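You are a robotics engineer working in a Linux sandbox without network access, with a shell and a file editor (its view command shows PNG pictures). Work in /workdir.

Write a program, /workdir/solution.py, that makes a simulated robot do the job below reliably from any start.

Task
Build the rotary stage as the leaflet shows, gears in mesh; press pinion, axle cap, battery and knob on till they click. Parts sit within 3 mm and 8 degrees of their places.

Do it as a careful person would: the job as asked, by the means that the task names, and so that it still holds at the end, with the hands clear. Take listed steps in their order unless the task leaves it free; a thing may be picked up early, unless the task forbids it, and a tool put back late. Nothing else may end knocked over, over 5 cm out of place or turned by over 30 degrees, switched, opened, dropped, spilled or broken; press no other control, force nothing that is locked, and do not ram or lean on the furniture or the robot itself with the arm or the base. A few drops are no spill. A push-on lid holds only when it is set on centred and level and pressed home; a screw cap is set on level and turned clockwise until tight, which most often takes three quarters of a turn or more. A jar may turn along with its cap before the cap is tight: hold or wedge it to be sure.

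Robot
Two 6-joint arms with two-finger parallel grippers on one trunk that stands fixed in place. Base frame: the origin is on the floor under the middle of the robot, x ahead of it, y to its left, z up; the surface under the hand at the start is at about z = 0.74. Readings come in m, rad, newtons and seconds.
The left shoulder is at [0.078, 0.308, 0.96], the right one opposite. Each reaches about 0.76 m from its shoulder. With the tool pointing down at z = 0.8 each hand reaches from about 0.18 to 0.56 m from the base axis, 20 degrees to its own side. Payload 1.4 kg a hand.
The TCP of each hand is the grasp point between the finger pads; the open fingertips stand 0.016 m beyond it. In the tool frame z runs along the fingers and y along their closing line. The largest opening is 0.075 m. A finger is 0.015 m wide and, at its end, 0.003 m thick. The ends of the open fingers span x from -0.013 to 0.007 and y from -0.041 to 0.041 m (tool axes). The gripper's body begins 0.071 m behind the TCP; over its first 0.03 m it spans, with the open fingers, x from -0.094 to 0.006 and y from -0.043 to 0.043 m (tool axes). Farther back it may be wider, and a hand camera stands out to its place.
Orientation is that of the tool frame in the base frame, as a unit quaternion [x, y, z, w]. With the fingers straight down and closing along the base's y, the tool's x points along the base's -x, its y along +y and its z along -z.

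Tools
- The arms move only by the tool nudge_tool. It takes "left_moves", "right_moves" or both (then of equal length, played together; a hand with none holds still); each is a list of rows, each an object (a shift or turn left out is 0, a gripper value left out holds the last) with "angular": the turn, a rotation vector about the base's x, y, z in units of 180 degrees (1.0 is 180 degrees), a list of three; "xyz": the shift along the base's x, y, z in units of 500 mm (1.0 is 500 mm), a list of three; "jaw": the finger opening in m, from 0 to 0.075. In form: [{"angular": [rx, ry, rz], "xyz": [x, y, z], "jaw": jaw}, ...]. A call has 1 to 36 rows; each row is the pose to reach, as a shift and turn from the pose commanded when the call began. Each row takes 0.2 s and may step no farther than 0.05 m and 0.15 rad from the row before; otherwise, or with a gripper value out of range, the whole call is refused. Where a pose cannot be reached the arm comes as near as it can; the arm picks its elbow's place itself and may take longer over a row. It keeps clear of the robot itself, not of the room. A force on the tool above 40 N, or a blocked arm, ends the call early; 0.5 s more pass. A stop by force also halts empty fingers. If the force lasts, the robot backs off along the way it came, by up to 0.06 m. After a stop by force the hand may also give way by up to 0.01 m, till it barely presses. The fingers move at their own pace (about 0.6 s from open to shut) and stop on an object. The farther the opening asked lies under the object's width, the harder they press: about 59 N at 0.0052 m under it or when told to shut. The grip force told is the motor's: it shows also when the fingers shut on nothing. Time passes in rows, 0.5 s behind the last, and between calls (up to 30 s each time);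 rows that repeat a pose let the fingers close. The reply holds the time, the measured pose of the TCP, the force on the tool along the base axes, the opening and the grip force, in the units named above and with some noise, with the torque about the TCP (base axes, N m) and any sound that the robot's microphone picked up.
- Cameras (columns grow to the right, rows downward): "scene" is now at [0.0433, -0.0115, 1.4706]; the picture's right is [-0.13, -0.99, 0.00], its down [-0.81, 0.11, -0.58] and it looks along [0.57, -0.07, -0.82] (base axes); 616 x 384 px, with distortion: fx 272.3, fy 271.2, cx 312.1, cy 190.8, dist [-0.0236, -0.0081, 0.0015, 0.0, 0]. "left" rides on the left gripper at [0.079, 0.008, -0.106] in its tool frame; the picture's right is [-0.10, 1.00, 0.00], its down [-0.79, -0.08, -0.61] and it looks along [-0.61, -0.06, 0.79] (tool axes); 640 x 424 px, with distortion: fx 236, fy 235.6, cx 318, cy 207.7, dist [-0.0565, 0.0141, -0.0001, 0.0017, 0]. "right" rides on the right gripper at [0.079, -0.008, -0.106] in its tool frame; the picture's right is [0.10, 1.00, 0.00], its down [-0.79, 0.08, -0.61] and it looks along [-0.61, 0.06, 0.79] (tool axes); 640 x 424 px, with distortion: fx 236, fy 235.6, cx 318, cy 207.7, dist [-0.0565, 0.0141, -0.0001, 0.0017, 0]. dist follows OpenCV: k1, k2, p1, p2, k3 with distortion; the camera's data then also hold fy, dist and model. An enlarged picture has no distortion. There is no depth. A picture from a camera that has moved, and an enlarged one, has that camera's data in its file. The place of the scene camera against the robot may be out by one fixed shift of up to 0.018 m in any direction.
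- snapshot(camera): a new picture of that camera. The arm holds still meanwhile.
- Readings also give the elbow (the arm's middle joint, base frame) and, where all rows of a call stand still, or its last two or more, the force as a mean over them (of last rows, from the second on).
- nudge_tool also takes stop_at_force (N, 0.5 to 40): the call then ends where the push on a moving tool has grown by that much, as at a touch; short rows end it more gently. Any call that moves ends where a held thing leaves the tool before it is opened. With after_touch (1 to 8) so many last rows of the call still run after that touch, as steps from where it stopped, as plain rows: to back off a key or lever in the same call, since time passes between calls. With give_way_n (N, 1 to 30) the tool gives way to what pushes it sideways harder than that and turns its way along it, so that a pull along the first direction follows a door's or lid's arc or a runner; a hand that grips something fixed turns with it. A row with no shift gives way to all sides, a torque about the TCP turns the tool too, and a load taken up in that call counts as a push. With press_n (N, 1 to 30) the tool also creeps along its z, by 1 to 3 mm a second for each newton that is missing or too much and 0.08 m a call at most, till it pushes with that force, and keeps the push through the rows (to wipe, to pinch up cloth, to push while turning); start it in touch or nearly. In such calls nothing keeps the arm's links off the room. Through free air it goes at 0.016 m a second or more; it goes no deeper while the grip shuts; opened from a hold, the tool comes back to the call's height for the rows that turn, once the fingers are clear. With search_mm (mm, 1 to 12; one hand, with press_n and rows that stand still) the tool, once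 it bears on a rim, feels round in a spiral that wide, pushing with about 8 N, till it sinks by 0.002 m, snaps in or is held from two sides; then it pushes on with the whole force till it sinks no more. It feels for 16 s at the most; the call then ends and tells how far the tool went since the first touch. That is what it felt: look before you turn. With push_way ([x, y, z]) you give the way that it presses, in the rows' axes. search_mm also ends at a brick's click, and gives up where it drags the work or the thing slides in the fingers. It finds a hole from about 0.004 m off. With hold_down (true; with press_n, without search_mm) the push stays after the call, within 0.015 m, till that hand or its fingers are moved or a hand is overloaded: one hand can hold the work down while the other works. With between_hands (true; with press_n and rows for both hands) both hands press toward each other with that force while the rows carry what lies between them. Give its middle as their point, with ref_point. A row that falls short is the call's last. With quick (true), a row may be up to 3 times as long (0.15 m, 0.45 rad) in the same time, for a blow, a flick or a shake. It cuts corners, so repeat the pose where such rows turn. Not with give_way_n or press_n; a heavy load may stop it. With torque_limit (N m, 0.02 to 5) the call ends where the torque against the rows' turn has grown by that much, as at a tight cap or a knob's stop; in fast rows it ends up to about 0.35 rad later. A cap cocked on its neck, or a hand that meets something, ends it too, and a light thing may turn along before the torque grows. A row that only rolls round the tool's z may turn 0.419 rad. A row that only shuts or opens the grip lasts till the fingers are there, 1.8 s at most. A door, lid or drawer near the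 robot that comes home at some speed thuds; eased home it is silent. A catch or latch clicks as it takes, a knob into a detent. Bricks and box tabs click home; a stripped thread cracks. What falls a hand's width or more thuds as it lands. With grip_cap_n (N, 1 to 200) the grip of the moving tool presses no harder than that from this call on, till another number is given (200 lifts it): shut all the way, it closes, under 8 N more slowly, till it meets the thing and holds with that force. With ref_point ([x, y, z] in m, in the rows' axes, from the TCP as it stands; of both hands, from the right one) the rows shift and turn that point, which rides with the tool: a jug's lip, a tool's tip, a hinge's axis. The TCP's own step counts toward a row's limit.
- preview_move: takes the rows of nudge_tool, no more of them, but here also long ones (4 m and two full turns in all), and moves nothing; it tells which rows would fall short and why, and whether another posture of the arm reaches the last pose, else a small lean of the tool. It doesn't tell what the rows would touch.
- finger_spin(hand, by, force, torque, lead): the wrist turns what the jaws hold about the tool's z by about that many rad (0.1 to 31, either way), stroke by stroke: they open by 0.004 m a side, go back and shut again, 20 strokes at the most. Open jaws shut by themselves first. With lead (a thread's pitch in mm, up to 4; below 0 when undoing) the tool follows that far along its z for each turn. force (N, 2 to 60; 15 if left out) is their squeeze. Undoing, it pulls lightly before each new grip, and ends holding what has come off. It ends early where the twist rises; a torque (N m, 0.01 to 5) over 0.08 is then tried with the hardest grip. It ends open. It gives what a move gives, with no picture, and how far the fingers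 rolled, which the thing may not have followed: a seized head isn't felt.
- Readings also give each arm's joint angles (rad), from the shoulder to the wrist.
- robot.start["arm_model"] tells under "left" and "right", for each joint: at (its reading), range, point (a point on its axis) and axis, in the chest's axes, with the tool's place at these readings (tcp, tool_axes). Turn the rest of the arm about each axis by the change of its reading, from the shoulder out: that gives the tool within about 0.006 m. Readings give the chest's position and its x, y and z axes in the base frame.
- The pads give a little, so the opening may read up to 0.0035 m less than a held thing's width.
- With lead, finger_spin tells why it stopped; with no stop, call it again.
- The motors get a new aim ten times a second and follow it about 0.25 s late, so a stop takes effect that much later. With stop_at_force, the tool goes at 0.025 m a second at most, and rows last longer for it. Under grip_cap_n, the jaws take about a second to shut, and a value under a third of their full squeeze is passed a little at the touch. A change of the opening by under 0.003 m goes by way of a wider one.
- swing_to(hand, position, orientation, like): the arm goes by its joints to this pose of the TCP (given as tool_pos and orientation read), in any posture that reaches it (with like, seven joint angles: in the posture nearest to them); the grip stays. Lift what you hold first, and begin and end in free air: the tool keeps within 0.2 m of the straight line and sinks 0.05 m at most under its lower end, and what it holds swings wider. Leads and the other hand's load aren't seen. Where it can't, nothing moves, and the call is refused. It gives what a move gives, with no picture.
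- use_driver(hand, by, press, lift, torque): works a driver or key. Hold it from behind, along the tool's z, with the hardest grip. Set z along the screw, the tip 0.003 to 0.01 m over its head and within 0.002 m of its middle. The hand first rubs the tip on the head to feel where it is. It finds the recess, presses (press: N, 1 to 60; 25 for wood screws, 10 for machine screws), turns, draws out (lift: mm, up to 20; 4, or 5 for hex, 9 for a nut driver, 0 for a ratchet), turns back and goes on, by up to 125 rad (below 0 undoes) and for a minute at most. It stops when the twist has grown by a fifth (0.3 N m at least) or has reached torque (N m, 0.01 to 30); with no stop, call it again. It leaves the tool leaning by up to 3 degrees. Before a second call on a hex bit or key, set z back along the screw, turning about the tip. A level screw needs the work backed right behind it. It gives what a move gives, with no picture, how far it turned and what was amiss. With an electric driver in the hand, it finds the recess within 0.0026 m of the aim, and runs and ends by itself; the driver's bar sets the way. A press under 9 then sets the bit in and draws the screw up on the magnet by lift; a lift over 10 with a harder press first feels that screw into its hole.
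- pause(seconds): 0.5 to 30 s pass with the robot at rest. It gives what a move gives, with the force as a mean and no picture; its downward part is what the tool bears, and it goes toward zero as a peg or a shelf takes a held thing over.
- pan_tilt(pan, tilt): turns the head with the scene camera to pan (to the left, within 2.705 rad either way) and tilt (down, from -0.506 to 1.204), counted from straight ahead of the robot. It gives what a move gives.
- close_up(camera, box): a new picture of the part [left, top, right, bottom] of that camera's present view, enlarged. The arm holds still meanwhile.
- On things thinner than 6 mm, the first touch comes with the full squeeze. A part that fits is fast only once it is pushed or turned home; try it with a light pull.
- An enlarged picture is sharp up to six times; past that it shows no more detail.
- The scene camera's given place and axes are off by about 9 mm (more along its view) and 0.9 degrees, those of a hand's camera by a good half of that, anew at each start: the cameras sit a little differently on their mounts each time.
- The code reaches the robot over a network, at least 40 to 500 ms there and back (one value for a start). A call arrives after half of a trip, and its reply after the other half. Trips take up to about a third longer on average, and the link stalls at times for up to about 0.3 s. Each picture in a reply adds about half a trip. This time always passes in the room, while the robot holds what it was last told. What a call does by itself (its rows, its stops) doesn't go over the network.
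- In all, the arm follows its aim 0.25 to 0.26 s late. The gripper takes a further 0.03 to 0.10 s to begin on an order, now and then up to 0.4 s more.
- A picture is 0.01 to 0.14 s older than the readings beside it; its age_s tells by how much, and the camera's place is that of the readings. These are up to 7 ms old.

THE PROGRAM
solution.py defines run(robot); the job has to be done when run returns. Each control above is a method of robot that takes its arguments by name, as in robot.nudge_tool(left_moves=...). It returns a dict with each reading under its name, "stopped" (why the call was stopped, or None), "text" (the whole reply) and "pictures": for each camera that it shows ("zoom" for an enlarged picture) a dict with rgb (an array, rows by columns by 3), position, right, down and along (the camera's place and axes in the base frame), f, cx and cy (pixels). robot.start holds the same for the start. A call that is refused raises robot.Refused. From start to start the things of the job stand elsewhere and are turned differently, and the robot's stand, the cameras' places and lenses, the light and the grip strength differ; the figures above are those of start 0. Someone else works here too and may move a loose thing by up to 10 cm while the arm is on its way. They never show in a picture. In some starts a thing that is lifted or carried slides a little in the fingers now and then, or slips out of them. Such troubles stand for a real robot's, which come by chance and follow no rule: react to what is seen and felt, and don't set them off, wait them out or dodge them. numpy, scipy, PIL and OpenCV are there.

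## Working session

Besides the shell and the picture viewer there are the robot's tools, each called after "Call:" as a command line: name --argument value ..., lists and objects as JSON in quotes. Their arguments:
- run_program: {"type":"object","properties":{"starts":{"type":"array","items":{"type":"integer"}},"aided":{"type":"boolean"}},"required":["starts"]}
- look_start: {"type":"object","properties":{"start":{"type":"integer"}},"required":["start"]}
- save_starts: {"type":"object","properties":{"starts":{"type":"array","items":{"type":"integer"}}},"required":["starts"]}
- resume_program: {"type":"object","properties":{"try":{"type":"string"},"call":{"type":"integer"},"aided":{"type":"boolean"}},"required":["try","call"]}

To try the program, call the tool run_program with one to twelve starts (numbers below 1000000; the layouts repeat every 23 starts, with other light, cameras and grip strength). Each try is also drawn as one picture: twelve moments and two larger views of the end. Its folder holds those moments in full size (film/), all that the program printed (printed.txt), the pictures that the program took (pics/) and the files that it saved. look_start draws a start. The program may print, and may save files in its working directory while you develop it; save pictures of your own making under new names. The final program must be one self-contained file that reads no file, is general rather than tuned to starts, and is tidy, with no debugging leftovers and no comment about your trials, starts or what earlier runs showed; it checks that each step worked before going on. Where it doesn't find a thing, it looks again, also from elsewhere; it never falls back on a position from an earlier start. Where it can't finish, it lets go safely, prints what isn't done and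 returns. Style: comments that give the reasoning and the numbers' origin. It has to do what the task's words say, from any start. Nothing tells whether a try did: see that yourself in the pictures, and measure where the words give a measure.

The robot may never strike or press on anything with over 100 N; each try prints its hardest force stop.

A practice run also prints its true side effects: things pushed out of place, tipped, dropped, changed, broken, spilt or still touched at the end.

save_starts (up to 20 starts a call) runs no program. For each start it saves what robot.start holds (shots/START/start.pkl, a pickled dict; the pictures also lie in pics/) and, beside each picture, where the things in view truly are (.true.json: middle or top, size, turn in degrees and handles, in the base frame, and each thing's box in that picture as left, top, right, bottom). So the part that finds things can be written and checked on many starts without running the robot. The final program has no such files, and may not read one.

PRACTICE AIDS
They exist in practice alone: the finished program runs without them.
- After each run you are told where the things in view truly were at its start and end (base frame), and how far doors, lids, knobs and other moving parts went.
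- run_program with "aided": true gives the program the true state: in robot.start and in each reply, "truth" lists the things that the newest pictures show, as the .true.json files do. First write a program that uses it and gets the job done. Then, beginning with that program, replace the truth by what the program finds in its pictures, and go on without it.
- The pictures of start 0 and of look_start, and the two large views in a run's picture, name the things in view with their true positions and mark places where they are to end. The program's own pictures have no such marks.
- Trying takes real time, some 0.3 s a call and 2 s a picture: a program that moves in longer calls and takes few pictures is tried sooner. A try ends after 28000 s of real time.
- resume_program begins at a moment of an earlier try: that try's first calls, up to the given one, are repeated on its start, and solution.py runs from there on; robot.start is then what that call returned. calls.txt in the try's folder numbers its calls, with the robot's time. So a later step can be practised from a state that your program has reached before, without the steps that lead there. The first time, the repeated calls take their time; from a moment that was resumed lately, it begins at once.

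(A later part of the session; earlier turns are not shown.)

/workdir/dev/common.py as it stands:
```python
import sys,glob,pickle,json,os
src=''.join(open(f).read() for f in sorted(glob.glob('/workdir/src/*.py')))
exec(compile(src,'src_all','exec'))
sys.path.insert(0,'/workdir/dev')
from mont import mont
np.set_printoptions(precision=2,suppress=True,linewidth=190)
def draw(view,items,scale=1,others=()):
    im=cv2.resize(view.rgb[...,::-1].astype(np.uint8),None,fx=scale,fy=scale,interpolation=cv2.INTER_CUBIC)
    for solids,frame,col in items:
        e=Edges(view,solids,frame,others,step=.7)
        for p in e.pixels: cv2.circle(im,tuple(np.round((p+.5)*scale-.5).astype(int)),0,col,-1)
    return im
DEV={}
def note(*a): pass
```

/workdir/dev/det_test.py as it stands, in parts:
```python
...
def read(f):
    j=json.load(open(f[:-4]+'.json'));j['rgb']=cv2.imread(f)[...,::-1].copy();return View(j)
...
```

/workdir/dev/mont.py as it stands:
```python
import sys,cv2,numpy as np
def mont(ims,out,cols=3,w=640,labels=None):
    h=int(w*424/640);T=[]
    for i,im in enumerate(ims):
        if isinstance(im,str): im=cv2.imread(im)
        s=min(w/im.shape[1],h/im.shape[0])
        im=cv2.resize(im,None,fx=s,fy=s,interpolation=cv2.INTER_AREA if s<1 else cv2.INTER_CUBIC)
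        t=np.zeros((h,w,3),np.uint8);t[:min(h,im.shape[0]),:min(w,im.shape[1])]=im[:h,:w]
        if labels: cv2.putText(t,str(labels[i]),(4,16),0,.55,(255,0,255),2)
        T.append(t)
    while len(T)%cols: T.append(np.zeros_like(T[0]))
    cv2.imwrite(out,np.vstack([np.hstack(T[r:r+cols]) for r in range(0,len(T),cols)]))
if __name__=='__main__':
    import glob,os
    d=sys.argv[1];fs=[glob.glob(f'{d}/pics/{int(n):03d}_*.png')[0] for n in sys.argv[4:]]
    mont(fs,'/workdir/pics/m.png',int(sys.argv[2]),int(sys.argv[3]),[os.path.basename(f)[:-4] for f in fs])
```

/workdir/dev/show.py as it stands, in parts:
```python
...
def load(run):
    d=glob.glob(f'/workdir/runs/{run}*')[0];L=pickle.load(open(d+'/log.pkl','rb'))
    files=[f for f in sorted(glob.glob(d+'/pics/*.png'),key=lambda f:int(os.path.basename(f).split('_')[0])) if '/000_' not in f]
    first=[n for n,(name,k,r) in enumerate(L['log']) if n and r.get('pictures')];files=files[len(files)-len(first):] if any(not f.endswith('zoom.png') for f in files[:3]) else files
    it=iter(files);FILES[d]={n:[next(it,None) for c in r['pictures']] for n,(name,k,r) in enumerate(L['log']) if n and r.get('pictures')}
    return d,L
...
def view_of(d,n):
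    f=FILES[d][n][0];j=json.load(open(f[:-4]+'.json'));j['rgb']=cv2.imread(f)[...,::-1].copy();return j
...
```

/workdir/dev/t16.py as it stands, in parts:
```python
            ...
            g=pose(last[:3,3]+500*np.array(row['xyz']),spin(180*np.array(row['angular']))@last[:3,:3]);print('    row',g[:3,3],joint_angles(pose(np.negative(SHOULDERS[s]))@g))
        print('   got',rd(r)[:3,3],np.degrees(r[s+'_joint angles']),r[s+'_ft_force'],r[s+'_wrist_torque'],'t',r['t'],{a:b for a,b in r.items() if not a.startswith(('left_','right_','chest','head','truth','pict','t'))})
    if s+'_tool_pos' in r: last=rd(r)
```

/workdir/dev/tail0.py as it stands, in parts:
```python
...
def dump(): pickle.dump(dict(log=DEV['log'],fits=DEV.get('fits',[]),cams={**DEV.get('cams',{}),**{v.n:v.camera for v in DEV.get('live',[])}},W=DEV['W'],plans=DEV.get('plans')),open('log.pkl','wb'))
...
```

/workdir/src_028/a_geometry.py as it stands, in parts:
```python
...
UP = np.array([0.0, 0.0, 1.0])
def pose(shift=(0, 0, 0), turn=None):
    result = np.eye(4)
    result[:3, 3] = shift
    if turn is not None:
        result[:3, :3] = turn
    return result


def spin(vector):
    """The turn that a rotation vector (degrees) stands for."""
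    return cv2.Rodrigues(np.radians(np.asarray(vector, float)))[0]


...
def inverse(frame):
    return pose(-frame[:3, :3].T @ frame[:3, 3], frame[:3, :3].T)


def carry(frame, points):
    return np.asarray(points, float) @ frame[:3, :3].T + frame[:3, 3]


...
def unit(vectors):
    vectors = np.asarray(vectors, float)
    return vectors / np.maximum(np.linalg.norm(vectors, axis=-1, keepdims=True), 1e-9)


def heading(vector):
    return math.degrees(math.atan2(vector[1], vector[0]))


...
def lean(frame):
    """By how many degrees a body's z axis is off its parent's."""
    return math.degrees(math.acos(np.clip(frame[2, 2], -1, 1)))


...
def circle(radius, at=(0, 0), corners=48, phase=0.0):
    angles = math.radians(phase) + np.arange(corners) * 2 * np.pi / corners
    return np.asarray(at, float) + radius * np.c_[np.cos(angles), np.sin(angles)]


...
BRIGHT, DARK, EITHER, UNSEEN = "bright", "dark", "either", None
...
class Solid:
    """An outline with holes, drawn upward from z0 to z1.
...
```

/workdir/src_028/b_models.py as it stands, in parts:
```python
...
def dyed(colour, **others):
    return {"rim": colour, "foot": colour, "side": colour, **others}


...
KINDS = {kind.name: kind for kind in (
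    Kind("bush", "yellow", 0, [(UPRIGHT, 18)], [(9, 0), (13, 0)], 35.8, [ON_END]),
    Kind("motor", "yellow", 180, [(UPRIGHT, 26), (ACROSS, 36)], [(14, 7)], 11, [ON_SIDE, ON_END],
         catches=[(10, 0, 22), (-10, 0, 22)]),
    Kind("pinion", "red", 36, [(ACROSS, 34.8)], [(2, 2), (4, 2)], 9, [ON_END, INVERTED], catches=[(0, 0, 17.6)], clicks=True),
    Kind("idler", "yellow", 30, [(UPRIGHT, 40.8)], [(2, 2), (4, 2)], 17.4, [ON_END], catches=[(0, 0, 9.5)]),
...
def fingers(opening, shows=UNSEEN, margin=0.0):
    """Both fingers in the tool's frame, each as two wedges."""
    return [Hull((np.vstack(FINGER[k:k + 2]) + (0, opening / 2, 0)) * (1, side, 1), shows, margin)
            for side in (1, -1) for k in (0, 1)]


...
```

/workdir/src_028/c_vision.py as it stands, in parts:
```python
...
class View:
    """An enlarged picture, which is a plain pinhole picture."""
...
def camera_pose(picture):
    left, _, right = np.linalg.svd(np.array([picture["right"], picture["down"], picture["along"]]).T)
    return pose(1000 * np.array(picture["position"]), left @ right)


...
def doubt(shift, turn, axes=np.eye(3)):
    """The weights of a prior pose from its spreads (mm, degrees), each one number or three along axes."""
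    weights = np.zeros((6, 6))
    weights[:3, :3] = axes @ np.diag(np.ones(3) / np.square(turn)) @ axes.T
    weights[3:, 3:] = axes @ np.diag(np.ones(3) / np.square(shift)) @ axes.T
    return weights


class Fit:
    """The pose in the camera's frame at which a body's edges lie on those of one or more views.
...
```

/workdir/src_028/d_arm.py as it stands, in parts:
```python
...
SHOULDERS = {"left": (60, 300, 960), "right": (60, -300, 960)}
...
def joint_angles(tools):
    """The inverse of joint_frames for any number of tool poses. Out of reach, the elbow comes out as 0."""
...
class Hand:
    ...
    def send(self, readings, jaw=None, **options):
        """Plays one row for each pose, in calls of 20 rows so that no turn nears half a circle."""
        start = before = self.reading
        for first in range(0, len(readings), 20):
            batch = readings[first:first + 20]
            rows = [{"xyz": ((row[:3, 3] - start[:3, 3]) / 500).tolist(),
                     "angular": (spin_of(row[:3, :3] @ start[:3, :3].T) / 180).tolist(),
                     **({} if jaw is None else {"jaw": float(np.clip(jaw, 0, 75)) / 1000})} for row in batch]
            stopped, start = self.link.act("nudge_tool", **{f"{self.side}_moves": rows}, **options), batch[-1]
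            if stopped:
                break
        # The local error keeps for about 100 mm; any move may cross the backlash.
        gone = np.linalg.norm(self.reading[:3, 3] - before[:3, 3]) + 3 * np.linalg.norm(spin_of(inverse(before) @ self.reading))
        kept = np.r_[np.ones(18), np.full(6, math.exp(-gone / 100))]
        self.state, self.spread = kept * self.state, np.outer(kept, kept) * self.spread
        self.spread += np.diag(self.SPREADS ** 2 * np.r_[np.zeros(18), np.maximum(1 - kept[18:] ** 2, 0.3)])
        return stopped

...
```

View /workdir/pics/m.png

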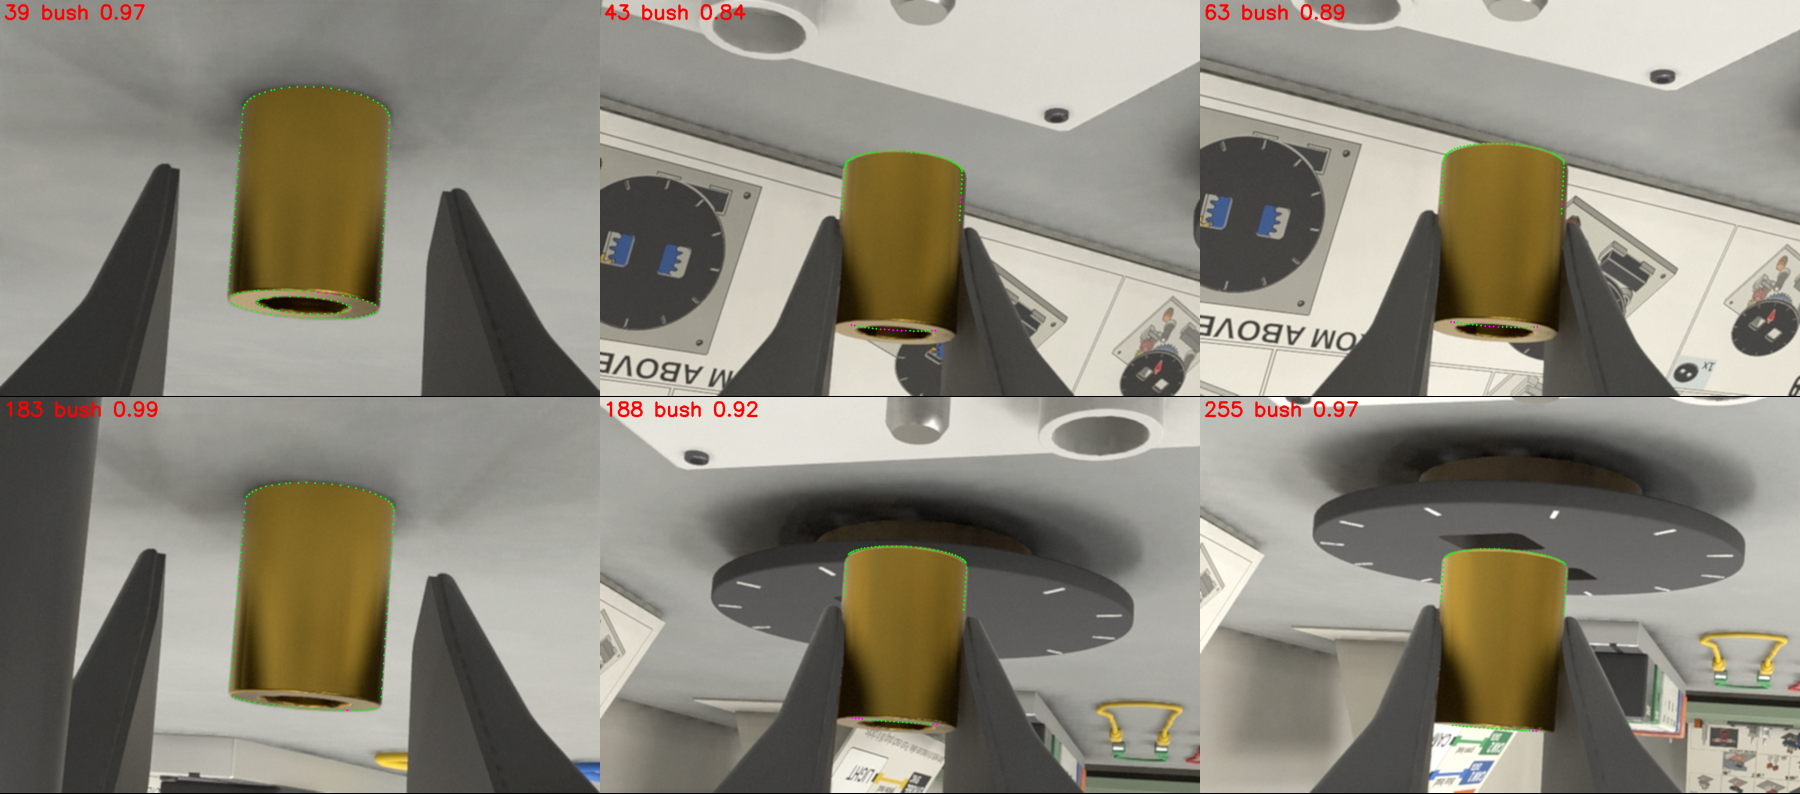

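```bash
cd /workdir/dev; cat > t32.py <<'EOF'
"""dataset of see_load pictures with truth"""
from show import *
import re
NAMES={'roller post':'post','brass bush':'bush','gear motor':'motor','yellow idler gear':'idler','blue drive gear':'gear','stage platter':'platter','red pinion':'pinion','axle cap':'cap','stage battery':'battery','speed knob':'knob'}
out=[]
for dd in sorted(glob.glob('/workdir/runs/0*')):
    run=os.path.basename(dd)
    if int(run[:3])<int(sys.argv[1]) or run[:3] in('024','025','026','027','028') or not os.path.exists(dd+'/log.pkl'): continue
    d,L=load(run);notes=open(d+'/notes.txt').read().split('\n')
    if L.get('W') is None: continue
    s=L['log'][0][2];mount={}
    for l in notes:
        m=re.match(r'\[\d+\] (left|right) taught.*mount \[(.*)\]',l)
        if m:
            side=m.group(1);reading=pose(1000*np.array(s[side+'_tool_pos']),Rotation.from_quat(s[side+'_orientation']).as_matrix())
            mount[side]=inverse(reading)@camera_pose(s['pictures'][side]);mount[side][:3,3]+=np.array(m.group(2).split(),float)
    fresh=False;tilt=0
    for i,l in enumerate(notes):
        m=re.match(r'\[\d+\] \w+ (left|right) tilt (\d+)',l)
        if m: tilt=int(m.group(2))
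        if 'gripped' in l: fresh=True
        m=re.match(r'\[(\d+)\]   load .*views (\d)',l)
        if m and fresh:
            fresh=False;n=int(m.group(1));F=[f for f in L['fits'] if f['n']==n and f['kind']!='base']
            if m.group(2)!='1' or not F or F[0]['kind']=='platter' or L['log'][n+1][0]!='close_up' or n+1 not in L['cams'] or 'truth' not in L['log'][n+1][2]: continue
            f=F[0];cam=L['cams'][n+1];side=L['log'][n][1]['camera'];kind=KINDS[f['kind']]
            T=[t for t in L['log'][n+1][2]['truth'] if NAMES.get(t['name'])==f['kind']]
            if not T: continue
            est=carry(cam@f['frame'],kind.middle);t=min(T,key=lambda t:np.linalg.norm(carry(L['W'],1e3*np.array(t['centre']))-est))
            w=next(r[side+'_grip_width'] for _,_,r in L['log'][n::-1] if side+'_grip_width' in r)
            out.append(dict(run=run,n=n,kind=f['kind'],tilt=tilt,pic=view_of(d,n),cam=cam,prior=f['prior'],fit=f['frame'],eye=mount[side],opening=1e3*w,centre=carry(L['W'],1e3*np.array(t['centre'])),ttilt=t['tilt'],foot=1e3*t['foot_top_z'][0]-752))
pickle.dump(out,open('loads.pkl','wb'));print(len(out))
EOF
python3 t32.py 15; cat > t33.py <<'EOF'
from common import *
D=pickle.load(open('loads.pkl','rb'))
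def err(s,frame):
    k=KINDS[s['kind']];F=s['cam']@frame;c=carry(F,UP*k.height/2);e=c-s['centre']
    los=unit((c-s['cam'][:3,3])*(1,1,0));return np.array([e@los,e@np.cross(UP,los),e[2],lean(F)-s['ttilt']])
def table(frames):
    for kind in KINDS:
        for lo,hi in ((-1,30),(30,99)):
            E=np.array([err(s,f) for s,f in zip(D,frames) if s['kind']==kind and lo<s['tilt']<=hi])
            if len(E): print(f"{kind:8s}{hi:3d} n={len(E):2d} mean",E.mean(0).round(1),'sd',E.std(0).round(1),'max',np.abs(E-E.mean(0)*(0,0,1,0)).max(0).round(1))
if __name__=='__main__':
    print('prior');table([s['prior'] for s in D]);print('fit');table([s['fit'] for s in D])
EOF
python3 t33.py
```

```text
98
prior
bush     30 n= 6 mean [ 0.9  0.2 -1.   0.1] sd [0.4 0.3 0.3 0.5] max [1.6 0.7 0.4 0.9]
bush     99 n= 5 mean [ 1.8 -0.2 -0.6 -0.4] sd [1.  0.4 0.7 0.5] max [3.5 0.7 1.1 0.9]
motor    30 n= 7 mean [ 0.2 -0.2  0.1  0. ] sd [0.5 0.3 0.6 0.3] max [1.  0.5 0.9 0.6]
motor    99 n= 3 mean [-0.  -0.1  0.1 -0.3] sd [0.4 0.1 0.4 0.6] max [0.6 0.2 0.6 0.9]
pinion   30 n= 8 mean [-0.  -0.   0.6  0.1] sd [1.2 0.3 0.3 0.4] max [2.9 0.4 0.5 0.9]
pinion   99 n= 1 mean [-0.1  0.  -0.7 -0.7] sd [0. 0. 0. 0.] max [0.1 0.  0.  0.7]
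idler    30 n= 6 mean [-0.4 -0.1 -0.1 -0. ] sd [1.  0.5 0.5 0.6] max [1.9 1.  0.6 0.7]
idler    99 n= 3 mean [-0.3 -0.5  0.  -0.3] sd [0.2 0.2 0.9 0.5] max [0.5 0.7 1.3 0.8]
cap      30 n= 5 mean [-0.3 -0.1  0.1 -0.3] sd [1.1 0.3 0.3 0.8] max [1.6 0.5 0.4 1.6]
cap      99 n= 4 mean [-1.5 -0.1  0.2 -0.3] sd [0.8 0.1 0.9 0.5] max [2.7 0.3 1.1 0.9]
gear     30 n= 5 mean [-0.1 -0.1 -0.1  0.3] sd [0.7 0.3 0.3 0.5] max [1.1 0.5 0.5 1. ]
gear     99 n= 3 mean [-0.1 -0.2  0.4 -0.1] sd [0.4 0.2 0.4 0.5] max [0.5 0.3 0.5 0.8]
post     30 n=16 mean [ 0.   0.2 -0.2 -0.4] sd [0.8 0.4 0.5 0.5] max [1.6 1.1 1.3 1. ]
post     99 n=10 mean [ 0.5  0.1  0.  -0.1] sd [1.2 0.6 0.6 0.4] max [2.2 1.2 1.  0.7]
battery  30 n= 6 mean [-0.3  0.   0.5  0.2] sd [0.8 0.4 0.4 0.2] max [1.3 0.6 0.7 0.3]
battery  99 n= 2 mean [-0.2 -0.2  0.8  0.2] sd [1.4 0.1 0.2 0. ] max [1.6 0.3 0.2 0.2]
knob     30 n= 8 mean [-1.2  0.2  0.8  0. ] sd [0.8 0.3 1.  0.7] max [2.4 0.7 1.9 1.1]
fit
bush     30 n= 6 mean [ 1.   0.2 -0.9  0.7] sd [0.3 0.4 0.6 0.6] max [1.4 0.8 1.3 1.5]
bush     99 n= 5 mean [ 2.9 -0.2 -0.9  1.1] sd [2.6 0.3 1.  1.6] max [7.4 0.6 1.5 3.6]
motor    30 n= 7 mean [ 0.3 -0.1  0.2  0.2] sd [0.5 0.3 0.2 0.3] max [0.9 0.5 0.4 0.6]
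motor    99 n= 3 mean [-0.1 -0.1  0.3 -0.2] sd [0.5 0.1 0.2 0.4] max [0.6 0.2 0.2 0.8]
pinion   30 n= 8 mean [0.6 0.1 0.1 0.6] sd [0.5 0.3 0.4 0.2] max [1.6 0.5 0.6 1.2]
pinion   99 n= 1 mean [ 0.6  0.2 -0.4 -0.6] sd [0. 0. 0. 0.] max [0.6 0.2 0.  0.6]
idler    30 n= 6 mean [ 0.3 -0.  -0.1 -0. ] sd [0.3 0.5 0.2 0.3] max [0.7 1.  0.5 0.5]
idler    99 n= 3 mean [ 0.6 -0.4  0.3 -0.2] sd [0.5 0.3 0.4 0.3] max [1.1 0.7 0.5 0.5]
cap      30 n= 5 mean [-0.1 -0.  -0.1 -0.1] sd [0.7 0.2 0.5 0.8] max [1.1 0.3 0.8 1.5]
cap      99 n= 4 mean [-0.9 -0.1  0.6 -0.2] sd [0.6 0.1 0.2 0.5] max [1.5 0.3 0.3 0.8]
gear     30 n= 5 mean [-0.4 -0.   0.4  0.3] sd [0.3 0.3 0.3 0.2] max [0.8 0.5 0.5 0.5]
gear     99 n= 3 mean [ 0.1 -0.1  0.6  0. ] sd [0.3 0.2 0.1 0.3] max [0.6 0.3 0.2 0.4]
post     30 n=16 mean [-0.   0.2  0.2  0.4] sd [0.6 0.4 0.5 0.7] max [1.3 0.9 1.2 1.3]
post     99 n=10 mean [-0.3 -0.   0.3  1.5] sd [0.7 0.5 0.4 1.2] max [1.4 1.3 0.9 4.1]
battery  30 n= 6 mean [0.3 0.1 0.6 0.7] sd [0.4 0.6 0.4 0.6] max [0.9 1.2 0.8 1.4]
battery  99 n= 2 mean [ 0.6 -0.2  0.3  0.1] sd [0.3 0.1 0.  0.4] max [0.8 0.3 0.  0.5]
knob     30 n= 8 mean [-0.5  0.2  1.   0.3] sd [0.4 0.4 0.4 0.8] max [1.  0.7 0.6 1.8]
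```

```bash
cd /workdir/dev; cat > t34.py <<'EOF'
from t33 import *
def replay(s,ahead=2,slide=2,swing=1.5,margin=1.0,reaches=(3,2,1.2,.8),step=.7):
    kind=KINDS[s['kind']];v=View(s['pic']);v.camera=s['cam'];tool=inverse(s['eye'])
    axes=v.camera[:3,:3].T@spin(UP*heading((v.camera@tool)[:3,1]))
    w=doubt((0.6,ahead,slide),(swing,.4,2 if 0<kind.period<180 else .4),axes)
    return Fit([v],kind.solids,s['prior'],w,carry(tool,8*UP),reaches,[(fingers(s['opening'],margin=margin),tool)],step=step)
def brief(label,**k):
    F=[replay(s,**k) for s in D];E=np.array([err(s,f.frame) for s,f in zip(D,F)])
    txt=''
    for kind in ('bush','post','cap','knob',None):
        m=np.array([s['kind']==kind if kind else s['kind'] not in('bush','post','cap','knob') for s in D])
        txt+=f" | {kind} los {np.sqrt((E[m,0]**2).mean()):.1f}/{np.abs(E[m,0]).max():.1f} tilt {np.abs(E[m,3]).max():.1f}"
    print(label,k,txt,'minshare',round(min(f.share for f in F),2))
if __name__=='__main__':
    brief('');brief('',swing=.5);brief('',swing=.3);brief('',swing=.5,ahead=1);brief('',swing=.3,ahead=.6);brief('',swing=.5,ahead=1,margin=0.2)
    for r in (8.93,8.85):
        KINDS['bush'].solids=[Solid(circle(r),0,24,[circle(5.5)],.3,.3,**dyed("yellow",crease=EITHER,bore=EITHER))]
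        brief(r,swing=.5,ahead=1);brief(r,swing=.5,ahead=1,margin=.2)
EOF
python3 t34.py
```

```text
 {}  | bush los 2.9/7.6 tilt 3.5 | post los 0.7/1.6 tilt 2.9 | cap los 0.9/1.8 tilt 1.5 | knob los 0.7/1.1 tilt 2.0 | None los 0.6/1.6 tilt 1.4 minshare 0.71
 {'swing': 0.5}  | bush los 3.1/8.3 tilt 1.3 | post los 0.7/1.5 tilt 0.9 | cap los 1.1/2.1 tilt 1.6 | knob los 0.7/1.1 tilt 1.8 | None los 0.6/1.6 tilt 1.2 minshare 0.71
 {'swing': 0.3}  | bush los 2.4/5.9 tilt 0.7 | post los 0.8/1.7 tilt 0.9 | cap los 1.1/2.1 tilt 1.6 | knob los 0.7/1.1 tilt 1.8 | None los 0.6/1.6 tilt 1.1 minshare 0.62
 {'swing': 0.5, 'ahead': 1}  | bush los 2.5/6.6 tilt 1.3 | post los 0.7/1.5 tilt 0.9 | cap los 1.1/2.3 tilt 1.6 | knob los 0.7/1.1 tilt 1.8 | None los 0.6/1.6 tilt 1.2 minshare 0.71
 {'swing': 0.3, 'ahead': 0.6}  | bush los 1.0/1.9 tilt 0.7 | post los 0.7/1.5 tilt 0.9 | cap los 1.2/2.4 tilt 1.6 | knob los 0.7/1.2 tilt 1.8 | None los 0.5/1.5 tilt 1.0 minshare 0.71
 {'swing': 0.5, 'ahead': 1, 'margin': 0.2}  | bush los 2.2/6.3 tilt 1.2 | post los 0.7/1.3 tilt 0.9 | cap los 1.0/2.0 tilt 1.6 | knob los 0.6/1.1 tilt 1.8 | None los 0.6/1.7 tilt 1.2 minshare 0.69
8.93 {'swing': 0.5, 'ahead': 1}  | bush los 2.4/6.2 tilt 1.3 | post los 0.7/1.5 tilt 0.9 | cap los 1.1/2.3 tilt 1.6 | knob los 0.7/1.1 tilt 1.8 | None los 0.6/1.6 tilt 1.2 minshare 0.69
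8.93 {'swing': 0.5, 'ahead': 1, 'margin': 0.2}  | bush los 1.7/5.3 tilt 1.1 | post los 0.7/1.3 tilt 0.9 | cap los 1.0/2.0 tilt 1.6 | knob los 0.6/1.1 tilt 1.8 | None los 0.6/1.7 tilt 1.2 minshare 0.66
8.85 {'swing': 0.5, 'ahead': 1}  | bush los 2.3/6.1 tilt 1.4 | post los 0.7/1.5 tilt 0.9 | cap los 1.1/2.3 tilt 1.6 | knob los 0.7/1.1 tilt 1.8 | None los 0.6/1.6 tilt 1.2 minshare 0.68
8.85 {'swing': 0.5, 'ahead': 1, 'margin': 0.2}  | bush los 1.7/5.4 tilt 1.2 | post los 0.7/1.3 tilt 0.9 | cap los 1.0/2.0 tilt 1.6 | knob los 0.6/1.1 tilt 1.8 | None los 0.6/1.7 tilt 1.2 minshare 0.66
```

```bash
cd /workdir/dev; cat > t35.py <<'EOF'
from t34 import *
import t34,t33
D[:]=[s for s in D if s['kind']=='bush']
def one(label,**k):
    F=[replay(s,**k) for s in D];E=np.array([err(s,f.frame) for s,f in zip(D,F)])
    print(label,k,'los',E[:,0].round(1),'tilt',np.abs(E[:,3]).max().round(1),'share',round(min(f.share for f in F),2))
print([s['tilt'] for s in D])
for r,h,sh in ((9,24,{}),(9,24,dict(side=EITHER)),(9,24,dict(side=EITHER,rim=EITHER)),(9,24,dict(side=EITHER,foot=EITHER)),(8.93,23.8,{}),(8.93,23.8,dict(side=EITHER))):
    KINDS['bush'].solids=[Solid(circle(r),0,h,[circle(5.5)],.3,.3,**dyed("yellow",crease=EITHER,bore=EITHER,**sh))]
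    one((r,h,sh));one('    ',swing=.3,ahead=.6);one('    ',swing=.4,ahead=.7,margin=.3)
EOF
python3 t35.py
```

```text
[10, 42, 0, 20, 33, 20, 0, 0, 42, 46, 33]
(9, 24, {}) {} los [0.6 0.2 1.2 0.8 1.  1.1 1.4 1.3 7.6 4.6 1.8] tilt 3.5 share 0.8
     {'swing': 0.3, 'ahead': 0.6} los [0.3 0.2 0.4 1.  1.  1.  1.2 0.3 1.6 0.8 1.9] tilt 0.7 share 0.95
     {'swing': 0.4, 'ahead': 0.7, 'margin': 0.3} los [0.5 0.2 0.5 0.9 1.  1.1 1.4 0.5 4.2 0.8 1.9] tilt 0.5 share 0.61
(9, 24, {'side': 'either'}) {} los [0.6 0.1 1.2 0.7 0.9 1.  1.4 1.3 7.7 4.9 1.7] tilt 3.5 share 0.78
     {'swing': 0.3, 'ahead': 0.6} los [0.3 0.1 0.4 0.9 1.  0.9 1.1 0.3 1.4 0.4 1.8] tilt 0.8 share 0.95
     {'swing': 0.4, 'ahead': 0.7, 'margin': 0.3} los [0.5 0.1 0.5 0.8 0.9 0.9 1.3 0.6 1.3 0.3 1.8] tilt 0.8 share 0.86
(9, 24, {'side': 'either', 'rim': 'either'}) {} los [0.6 0.1 1.1 0.6 0.8 0.9 1.8 1.4 7.7 1.4 1.7] tilt 5.2 share 0.89
     {'swing': 0.3, 'ahead': 0.6} los [0.5 0.2 0.4 0.9 0.9 0.9 1.5 0.4 1.4 1.9 1.8] tilt 0.7 share 0.9
     {'swing': 0.4, 'ahead': 0.7, 'margin': 0.3} los [0.5 0.1 0.5 0.8 0.8 0.9 1.6 0.5 3.5 1.7 1.8] tilt 0.6 share 0.61
(9, 24, {'side': 'either', 'foot': 'either'}) {} los [0.5 0.5 1.1 0.7 0.4 0.8 1.3 1.2 7.4 4.1 1.5] tilt 4.8 share 0.85
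     {'swing': 0.3, 'ahead': 0.6} los [0.2 0.5 0.3 0.9 0.5 0.8 1.  0.2 1.7 0.1 1.6] tilt 0.9 share 0.93
     {'swing': 0.4, 'ahead': 0.7, 'margin': 0.3} los [ 0.4  0.5  0.4  0.8  0.4  0.8  1.2  0.3  1.7 -0.   1.6] tilt 0.8 share 0.86
(8.93, 23.8, {}) {} los [ 0.2 -1.   0.5 -0.1 -0.1  0.2  0.8  0.6  6.6  3.3  0.8] tilt 3.5 share 0.8
     {'swing': 0.3, 'ahead': 0.6} los [ 0.  -0.8 -0.1  0.2  0.1  0.2  0.7 -0.1  3.1  1.1  1. ] tilt 0.9 share 0.59
     {'swing': 0.4, 'ahead': 0.7, 'margin': 0.3} los [ 0.1 -0.9  0.2  0.1  0.   0.3  0.8  0.1  2.5 -0.1  1. ] tilt 0.7 share 0.67
(8.93, 23.8, {'side': 'either'}) {} los [ 0.2 -1.1  0.5 -0.1 -0.1  0.1  0.8  0.6  6.5  4.3  0.7] tilt 3.9 share 0.81
     {'swing': 0.3, 'ahead': 0.6} los [ 0.  -0.9 -0.1  0.1  0.   0.1  0.6 -0.1  1.  -0.4  0.9] tilt 0.7 share 0.74
     {'swing': 0.4, 'ahead': 0.7, 'margin': 0.3} los [ 0.1 -1.   0.2  0.  -0.   0.1  0.7  0.2  3.5 -0.6  0.8] tilt 0.7 share 0.59
```

```bash
cd /workdir/dev; awk -F'[][]' '$2>=436 && $2<=512' ../runs/029_start87/notes.txt | cut -c1-170 | head -60; python3 show.py 029_start87 3 600 457 459 461 463 466 485
```

```text
[440] post right tilt 50 width 20 cost 2.3 goal [ 6.1 69.7  0. ] lean 0 angles [30.6 59.7 52.7 52.  48.2 77.1]
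[443]   locate post 0.93 moved [-4.4 -3.   1.1] yaw -0.0 lean 0
[445]   locate post 0.91 moved [-1.9 -1.   1.2] yaw -0.0 lean 0
[447]   locate post 0.94 moved [ 0.9  0.2 -0.5] yaw -0.0 lean 0
[447]   miss [ 0.6  0.9 -4.5] push 0.4
[449]   locate post 0.92 moved [-0.   0.6 -0.1] yaw -0.0 lean 0
[449]   miss [-0.4 -0.2 -0.5] push 1.3
[450]   gripped 18.7 55.9
[454]   load 0.82 slid [-1.  -0.  -0.6] turn [-0.2 -3.4  0.3] views 1
[455]   at [-1.  -2.1 36.8] turn [3.5 0.1 0.3] F [-5.6 -2.5  0.5] w 18.7  
[455]       truth-est [-0.1 -0.6 -0.8] tilt 1 yaw 83.0
[457]   at [ 1.1  3.2 20.3] turn [ 1.1  0.2 -0.1] F [-7.  -3.1  0.7] w 18.7  
[457]       truth-est [-0.2  0.  -0.3] tilt 2 yaw 82.0
[459]   at [ 1.3 -1.1 10.1] turn [-0.7  0.1 -0.3] F [5.5 2.  2.3] w 18.7  
[459]       truth-est [-0.4  0.3 -1.1] tilt 4 yaw 82.0
[461]   at [ 0.4  1.4 13.7] turn [-0.1  0.3 -0.3] F [-6.  -2.4  0.3] w 18.7  
[461]       truth-est [-0.5  0.9 -0.7] tilt 3 yaw 82.0
[463]   base 0.28 15.0 [-0.5 -0.   0.3  2.5 -0.  -3.1]
[463]   at [-1.  -0.3  2. ] turn [-0.2  0.2 -0.1] F [ 9.4  5.2 -2. ] w 18.7 UNSEEN 
[463]       truth-est [ 0.9  1.6 -2. ] tilt 3 yaw 82.0
[466]   inspect pinion 0.24 47.0 [-0.8  0.4  0.4] [-0.4  0.8 -4.9]
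[466]       truth-est [0.5 0.2 0. ] tilt 0 yaw -36.0
[466]   inspect idler 0.29 56.0 [ 0.6 -0.2  0.1] [-0.8  0.3 13.9]
[466]       truth-est [0.1 0.9 0.2] tilt 0 yaw -90.0
[466]   inspect post 0.10 6.0 [ 0.1  0.  -0.6] [-0.1  0.4 -0. ]
[466]       truth-est [-0.1 -0.7  0. ] tilt 0 yaw 82.0
[466] TROUBLE the post doesn't sit on its seat 
[474]    postures [(0.73, 0), (0.97, 0), (0.84, 90), (0.9, 0), (0.88, 73), (1.07, 0), (0.9, 0)]
[475]    postures [(1.03, 0), (1.0, 0), (0.82, 90)]
[476]    postures [(1.02, 0), (0.99, 0), (0.82, 90)]
[476]   survey post [ 6.3 69.9 -0.5] yaw 0 lean 0
[476] post right tilt 53 width 20 cost 3.5 goal [ 6.1 69.7  0. ] lean 0 angles [16.  69.7 36.4 22.8 25.9 25.2]
[479]    postures [(0.97, 0), (0.94, 0), (0.55, 90), (0.84, 1), (0.84, 1), (1.04, 0), (0.84, 1)]
[479]   locate post 1.04 moved [-2.   0.9 -0.7] yaw 0.0 lean 0
[479] post right tilt 50 width 20 cost 3.3 goal [ 6.1 69.7  0. ] lean 0 angles [18.2 68.1 38.2 22.5 16.  17.6]
[481]   locate post 0.90 moved [-4.5  0.2  0.3] yaw 0.0 lean 0
[483]   locate post 0.88 moved [ 0.6 -1.2 -1. ] yaw -0.0 lean 0
[485]   locate post 0.05 moved [0. 0. 0.] yaw -0.0 lean 0
[485] TROUBLE the right camera doesn't show the post where it was 
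[493]    postures [(0.73, 0), (0.97, 0), (0.86, 90), (0.9, 0), (0.88, 72), (1.07, 0), (0.9, 0)]
[494]    postures [(1.03, 0), (1.0, 0), (0.81, 90)]
[495]    postures [(1.02, 0), (0.99, 0), (0.78, 90)]
[495] post right tilt 50 width 20 cost 5.9 goal [ 6.1 69.7  0. ] lean 0 angles [ 24.   66.6  41.5  19.3 -11.2  -6. ]
[498]    postures [(0.96, 0), (0.93, 0), (0.53, 90), (0.87, 1), (0.87, 1), (1.03, 0), (0.87, 1)]
[498]   locate post 1.03 moved [ 1.   1.2 -0.5] yaw -0.0 lean 0
[498] post right tilt 50 width 20 cost 5.9 goal [ 6.1 69.7  0. ] lean 0 angles [ 24.   66.6  41.5  19.4 -11.2  -6. ]
[500]   locate post 0.93 moved [-1.9 -0.2 -1.2] yaw -0.0 lean 0
[502]   locate post 0.87 moved [-0.2 -0.5  0.7] yaw -0.0 lean 0
[504]   locate post 0.88 moved [-0.6  1.6  2.4] yaw -0.0 lean 0
[504]   miss [-0.2 -2.6  5.8] push -2.7
[506]   locate post 0.89 moved [ 0.4 -0.4 -1.3] yaw -0.0 lean 0
[506]   miss [-1.2  1.8 -3.6] push -0.5
[508]   locate post 0.86 moved [1.6 1.3 1.2] yaw -0.0 lean 0
[508]   miss [-1.2 -3.5  4.1] push -0.4
[508] TROUBLE the right arm falls short of the post 
```

View /workdir/pics/m.png

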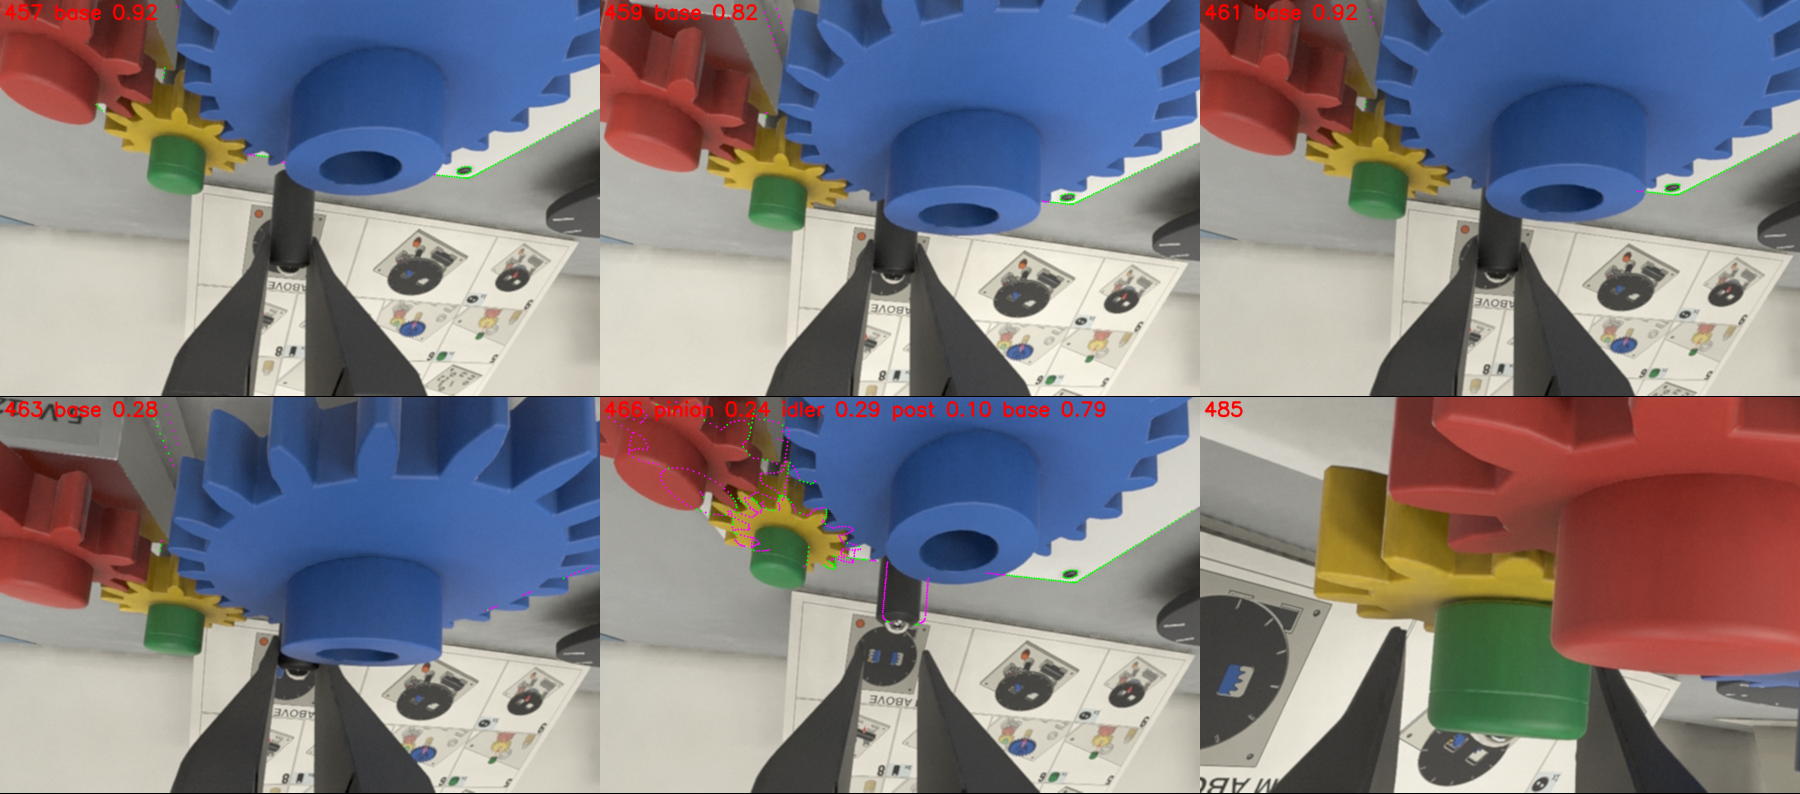

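```bash
cd /workdir/dev; cat > t36.py <<'EOF'
from common import *
rows=[]
for dd in sorted(glob.glob('/workdir/runs/029_*'))+sorted(glob.glob('/workdir/runs/019_*')):
    L=pickle.load(open(dd+'/log.pkl','rb'))['log']
    for side in SHOULDERS:
        rd=lambda r:pose(1000*np.array(r[side+'_tool_pos']),Rotation.from_quat(r[side+'_orientation']).as_matrix())
        ik=lambda T:joint_angles(pose(np.negative(SHOULDERS[side]))@T)
        cmd=rd(L[0][2]);q0=ik(cmd);valid=True;out=[]
        for i,(n,k,r) in enumerate(L[1:],1):
            if n!='nudge_tool' or side+'_moves' not in k: continue
            path=[pose(cmd[:3,3]+500*np.array(m['xyz']),spin(180*np.array(m['angular']))@cmd[:3,:3]) for m in k[side+'_moves']]
            Q=np.array([ik(cmd)]+[ik(p) for p in path]);cmd=path[-1];q=ik(rd(r))
            if r['stopped'] or any('reach' in key for key in r) or 'press_n' in k: break
            # travel since the last reversal of each joint's command
            d=np.diff(Q,axis=0);last=[]
            for j in range(6):
                s=0
                for x in d[::-1,j]:
                    if abs(x)<1e-4: continue
                    if s*x<0: break
                    s+=x
                last.append(s)
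            out.append(np.r_[Q[-1]-q,last,q,r[side+'_ft_force'],q-q0,Q[-1]-Q[0],len(path),i]);q0=q
        out=np.array(out);rows.append((dd[-11:],side,out))
        if len(out)>30:
            free=np.abs(out[:,20])<3.5
            print(dd[-11:],side,len(out),' '.join(f"j{j+1}: +{np.median(out[free&(out[:,6+j]>3),j]):.2f}({np.std(out[free&(out[:,6+j]>3),j]):.2f}) -{np.median(out[free&(out[:,6+j]<-3),j]):.2f}({np.std(out[free&(out[:,6+j]<-3),j]):.2f})".replace('+-','-').replace(' --',' -').replace(') -',') ') if (free&(out[:,6+j]>3)).any() and (free&(out[:,6+j]<-3)).any() else '' for j in range(6)))
pickle.dump(rows,open('lag.pkl','wb'))
import matplotlib;matplotlib.use('Agg');import matplotlib.pyplot as plt
f,ax=plt.subplots(2,3,figsize=(15,8))
for name,side,o in rows[:8]:
    if len(o)<30: continue
    free=np.abs(o[:,20])<3.5
    for j in range(6): ax.flat[j].plot(np.clip(o[free,6+j],-5,5),o[free,j],'.',ms=4);ax.flat[j].set_title(f'joint {j+1}: command - reading vs last commanded travel')
plt.tight_layout();plt.savefig('/workdir/pics/m.png',dpi=80)
EOF
python3 t36.py 2>&1 | tail -22 | cut -c1-240
```

```text
029_start70 left 105 j1: +0.07(0.21) 0.01(0.30) j2: +0.14(0.24) 0.13(0.23) j3: -0.02(0.43) 0.19(0.79) j4: +0.26(0.40) 0.29(0.45) j5: +0.24(0.16) 0.22(0.09) j6: +0.17(0.23) 0.16(0.21)
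029_start70 right 94 j1: +0.11(0.13) 0.07(0.14) j2: +0.22(0.38) 0.18(0.32) j3: -0.07(0.64) 0.21(0.39) j4: +0.40(0.31) 0.21(0.48) j5: +0.26(0.12) 0.38(0.18) j6: +0.34(0.19) 0.13(0.14)
029_start74 left 88 j1: +0.13(0.12) 0.01(0.12) j2: +0.19(0.25) 0.17(0.18) j3: -0.02(0.53) 0.06(0.54) j4: +0.04(0.37) 0.32(0.45) j5: +0.41(0.18) 0.28(0.17) j6: +0.43(0.22) 0.30(0.16)
029_start74 right 108 j1: +0.06(0.10) 0.00(0.11) j2: +0.22(0.30) 0.12(0.25) j3: -0.01(0.54) 0.22(0.35) j4: +0.32(0.33) 0.26(0.38) j5: +0.20(0.08) 0.38(0.14) j6: +0.16(0.17) 0.26(0.17)
029_start81 left 97 j1: +0.08(0.11) 0.00(0.08) j2: +0.22(0.18) 0.25(0.13) j3: +0.07(0.28) 0.25(0.30) j4: +0.31(0.23) 0.20(0.25) j5: +0.15(0.17) 0.25(0.19) j6: +0.25(0.15) 0.26(0.12)
029_start81 right 74 j1: +0.01(0.06) 0.00(0.11) j2: +0.41(0.15) 0.20(0.14) j3: -0.02(0.38) 0.46(0.28) j4: +0.35(0.32) 0.07(0.32) j5: +0.12(0.07) 0.20(0.15) j6: +0.25(0.14) 0.38(0.15)
029_start82 left 134 j1: +0.10(0.14) 0.00(0.11) j2: +0.23(0.21) 0.11(0.17) j3: +0.13(0.31) 0.09(0.28) j4: +0.20(0.21) 0.31(0.31) j5: +0.34(0.11) 0.45(0.20) j6: +0.34(0.19) 0.22(0.21)
029_start87 right 104 j1: -0.08(0.17) 0.05(0.11) j2: +0.23(0.39) 0.17(0.17) j3: +0.07(0.53) 0.34(0.55) j4: +0.23(0.33) 0.30(0.50) j5: +0.35(0.14) 0.10(0.00) j6: +0.34(0.08) 0.36(0.13)
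029_start90 right 39 j1: +0.00(0.05) 0.01(0.07) j2: +0.33(0.24) 0.14(0.12) j3: -0.08(0.23) 0.43(0.28) j4: +0.33(0.18) 0.33(0.45) j5: +0.18(0.04) 0.41(0.18) j6: +0.25(0.06) 0.31(0.13)
019_start72 left 107 j1: +0.07(0.14) 0.00(0.11) j2: +0.25(0.21) 0.13(0.32) j3: -0.01(0.39) 0.18(0.61) j4: +0.17(0.33) 0.32(0.34) j5: +0.20(0.18) 0.22(0.13) j6: +0.39(0.14) 0.34(0.23)
019_start72 right 99 j1: -0.03(0.15) 0.01(0.15) j2: +0.04(0.27) 0.09(0.26) j3: -0.15(0.45) 0.07(0.46) j4: +0.32(0.20) 0.21(0.37) j5: +0.17(0.06) 0.28(0.13) j6: +0.32(0.16) 0.30(0.12)
019_start79 left 61 j1: -0.06(0.12) 0.02(0.07) j2: +0.35(0.19) 0.09(0.12) j3: -0.04(0.25) 0.24(0.36) j4: +0.27(0.30) 0.14(0.29) j5: +0.21(0.15) 0.31(0.08) j6: +0.30(0.15) 0.35(0.18)
019_start79 right 149 j1: -0.05(0.10) 0.01(0.11) j2: +0.07(0.17) 0.18(0.21) j3: +0.10(0.31) 0.04(0.24) j4: +0.27(0.22) 0.22(0.27) j5: +0.37(0.11) 0.20(0.21) j6: +0.31(0.20) 0.13(0.11)
019_start84 left 37 j1: +0.04(0.10) 0.05(0.13) j2: +0.32(0.15) 0.14(0.11) j3: -0.12(0.31) 0.17(0.20) j4: +0.11(0.21) 0.23(0.21) j5: +0.28(0.08) 0.33(0.00) j6: +0.30(0.17) 0.06(0.15)
019_start92 left 54 j1: +0.10(0.14) 0.03(0.11) j2: +0.15(0.16) 0.14(0.11) j3: -0.03(0.22) 0.25(0.35) j4: +0.32(0.23) 0.42(0.57) j5: +0.25(0.24) 0.34(0.26) j6: +0.37(0.08) 0.08(0.21)
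019_start92 right 35 j1: +0.01(0.23) 0.08(0.09) j2: +0.20(0.10) 0.18(0.24) j3: +0.36(0.30) 0.47(0.19) j4: +0.12(0.26) 0.28(0.29) j5: +0.39(0.07) 0.65(0.22) j6: +0.41(0.10) 0.36(0.17)
Traceback (most recent call last):
  File "/workdir/dev/t36.py", line 29, in <module>
    import matplotlib;matplotlib.use('Agg');import matplotlib.pyplot as plt
    ^^^^^^^^^^^^^^^^^
ModuleNotFoundError: No module named 'matplotlib'
```

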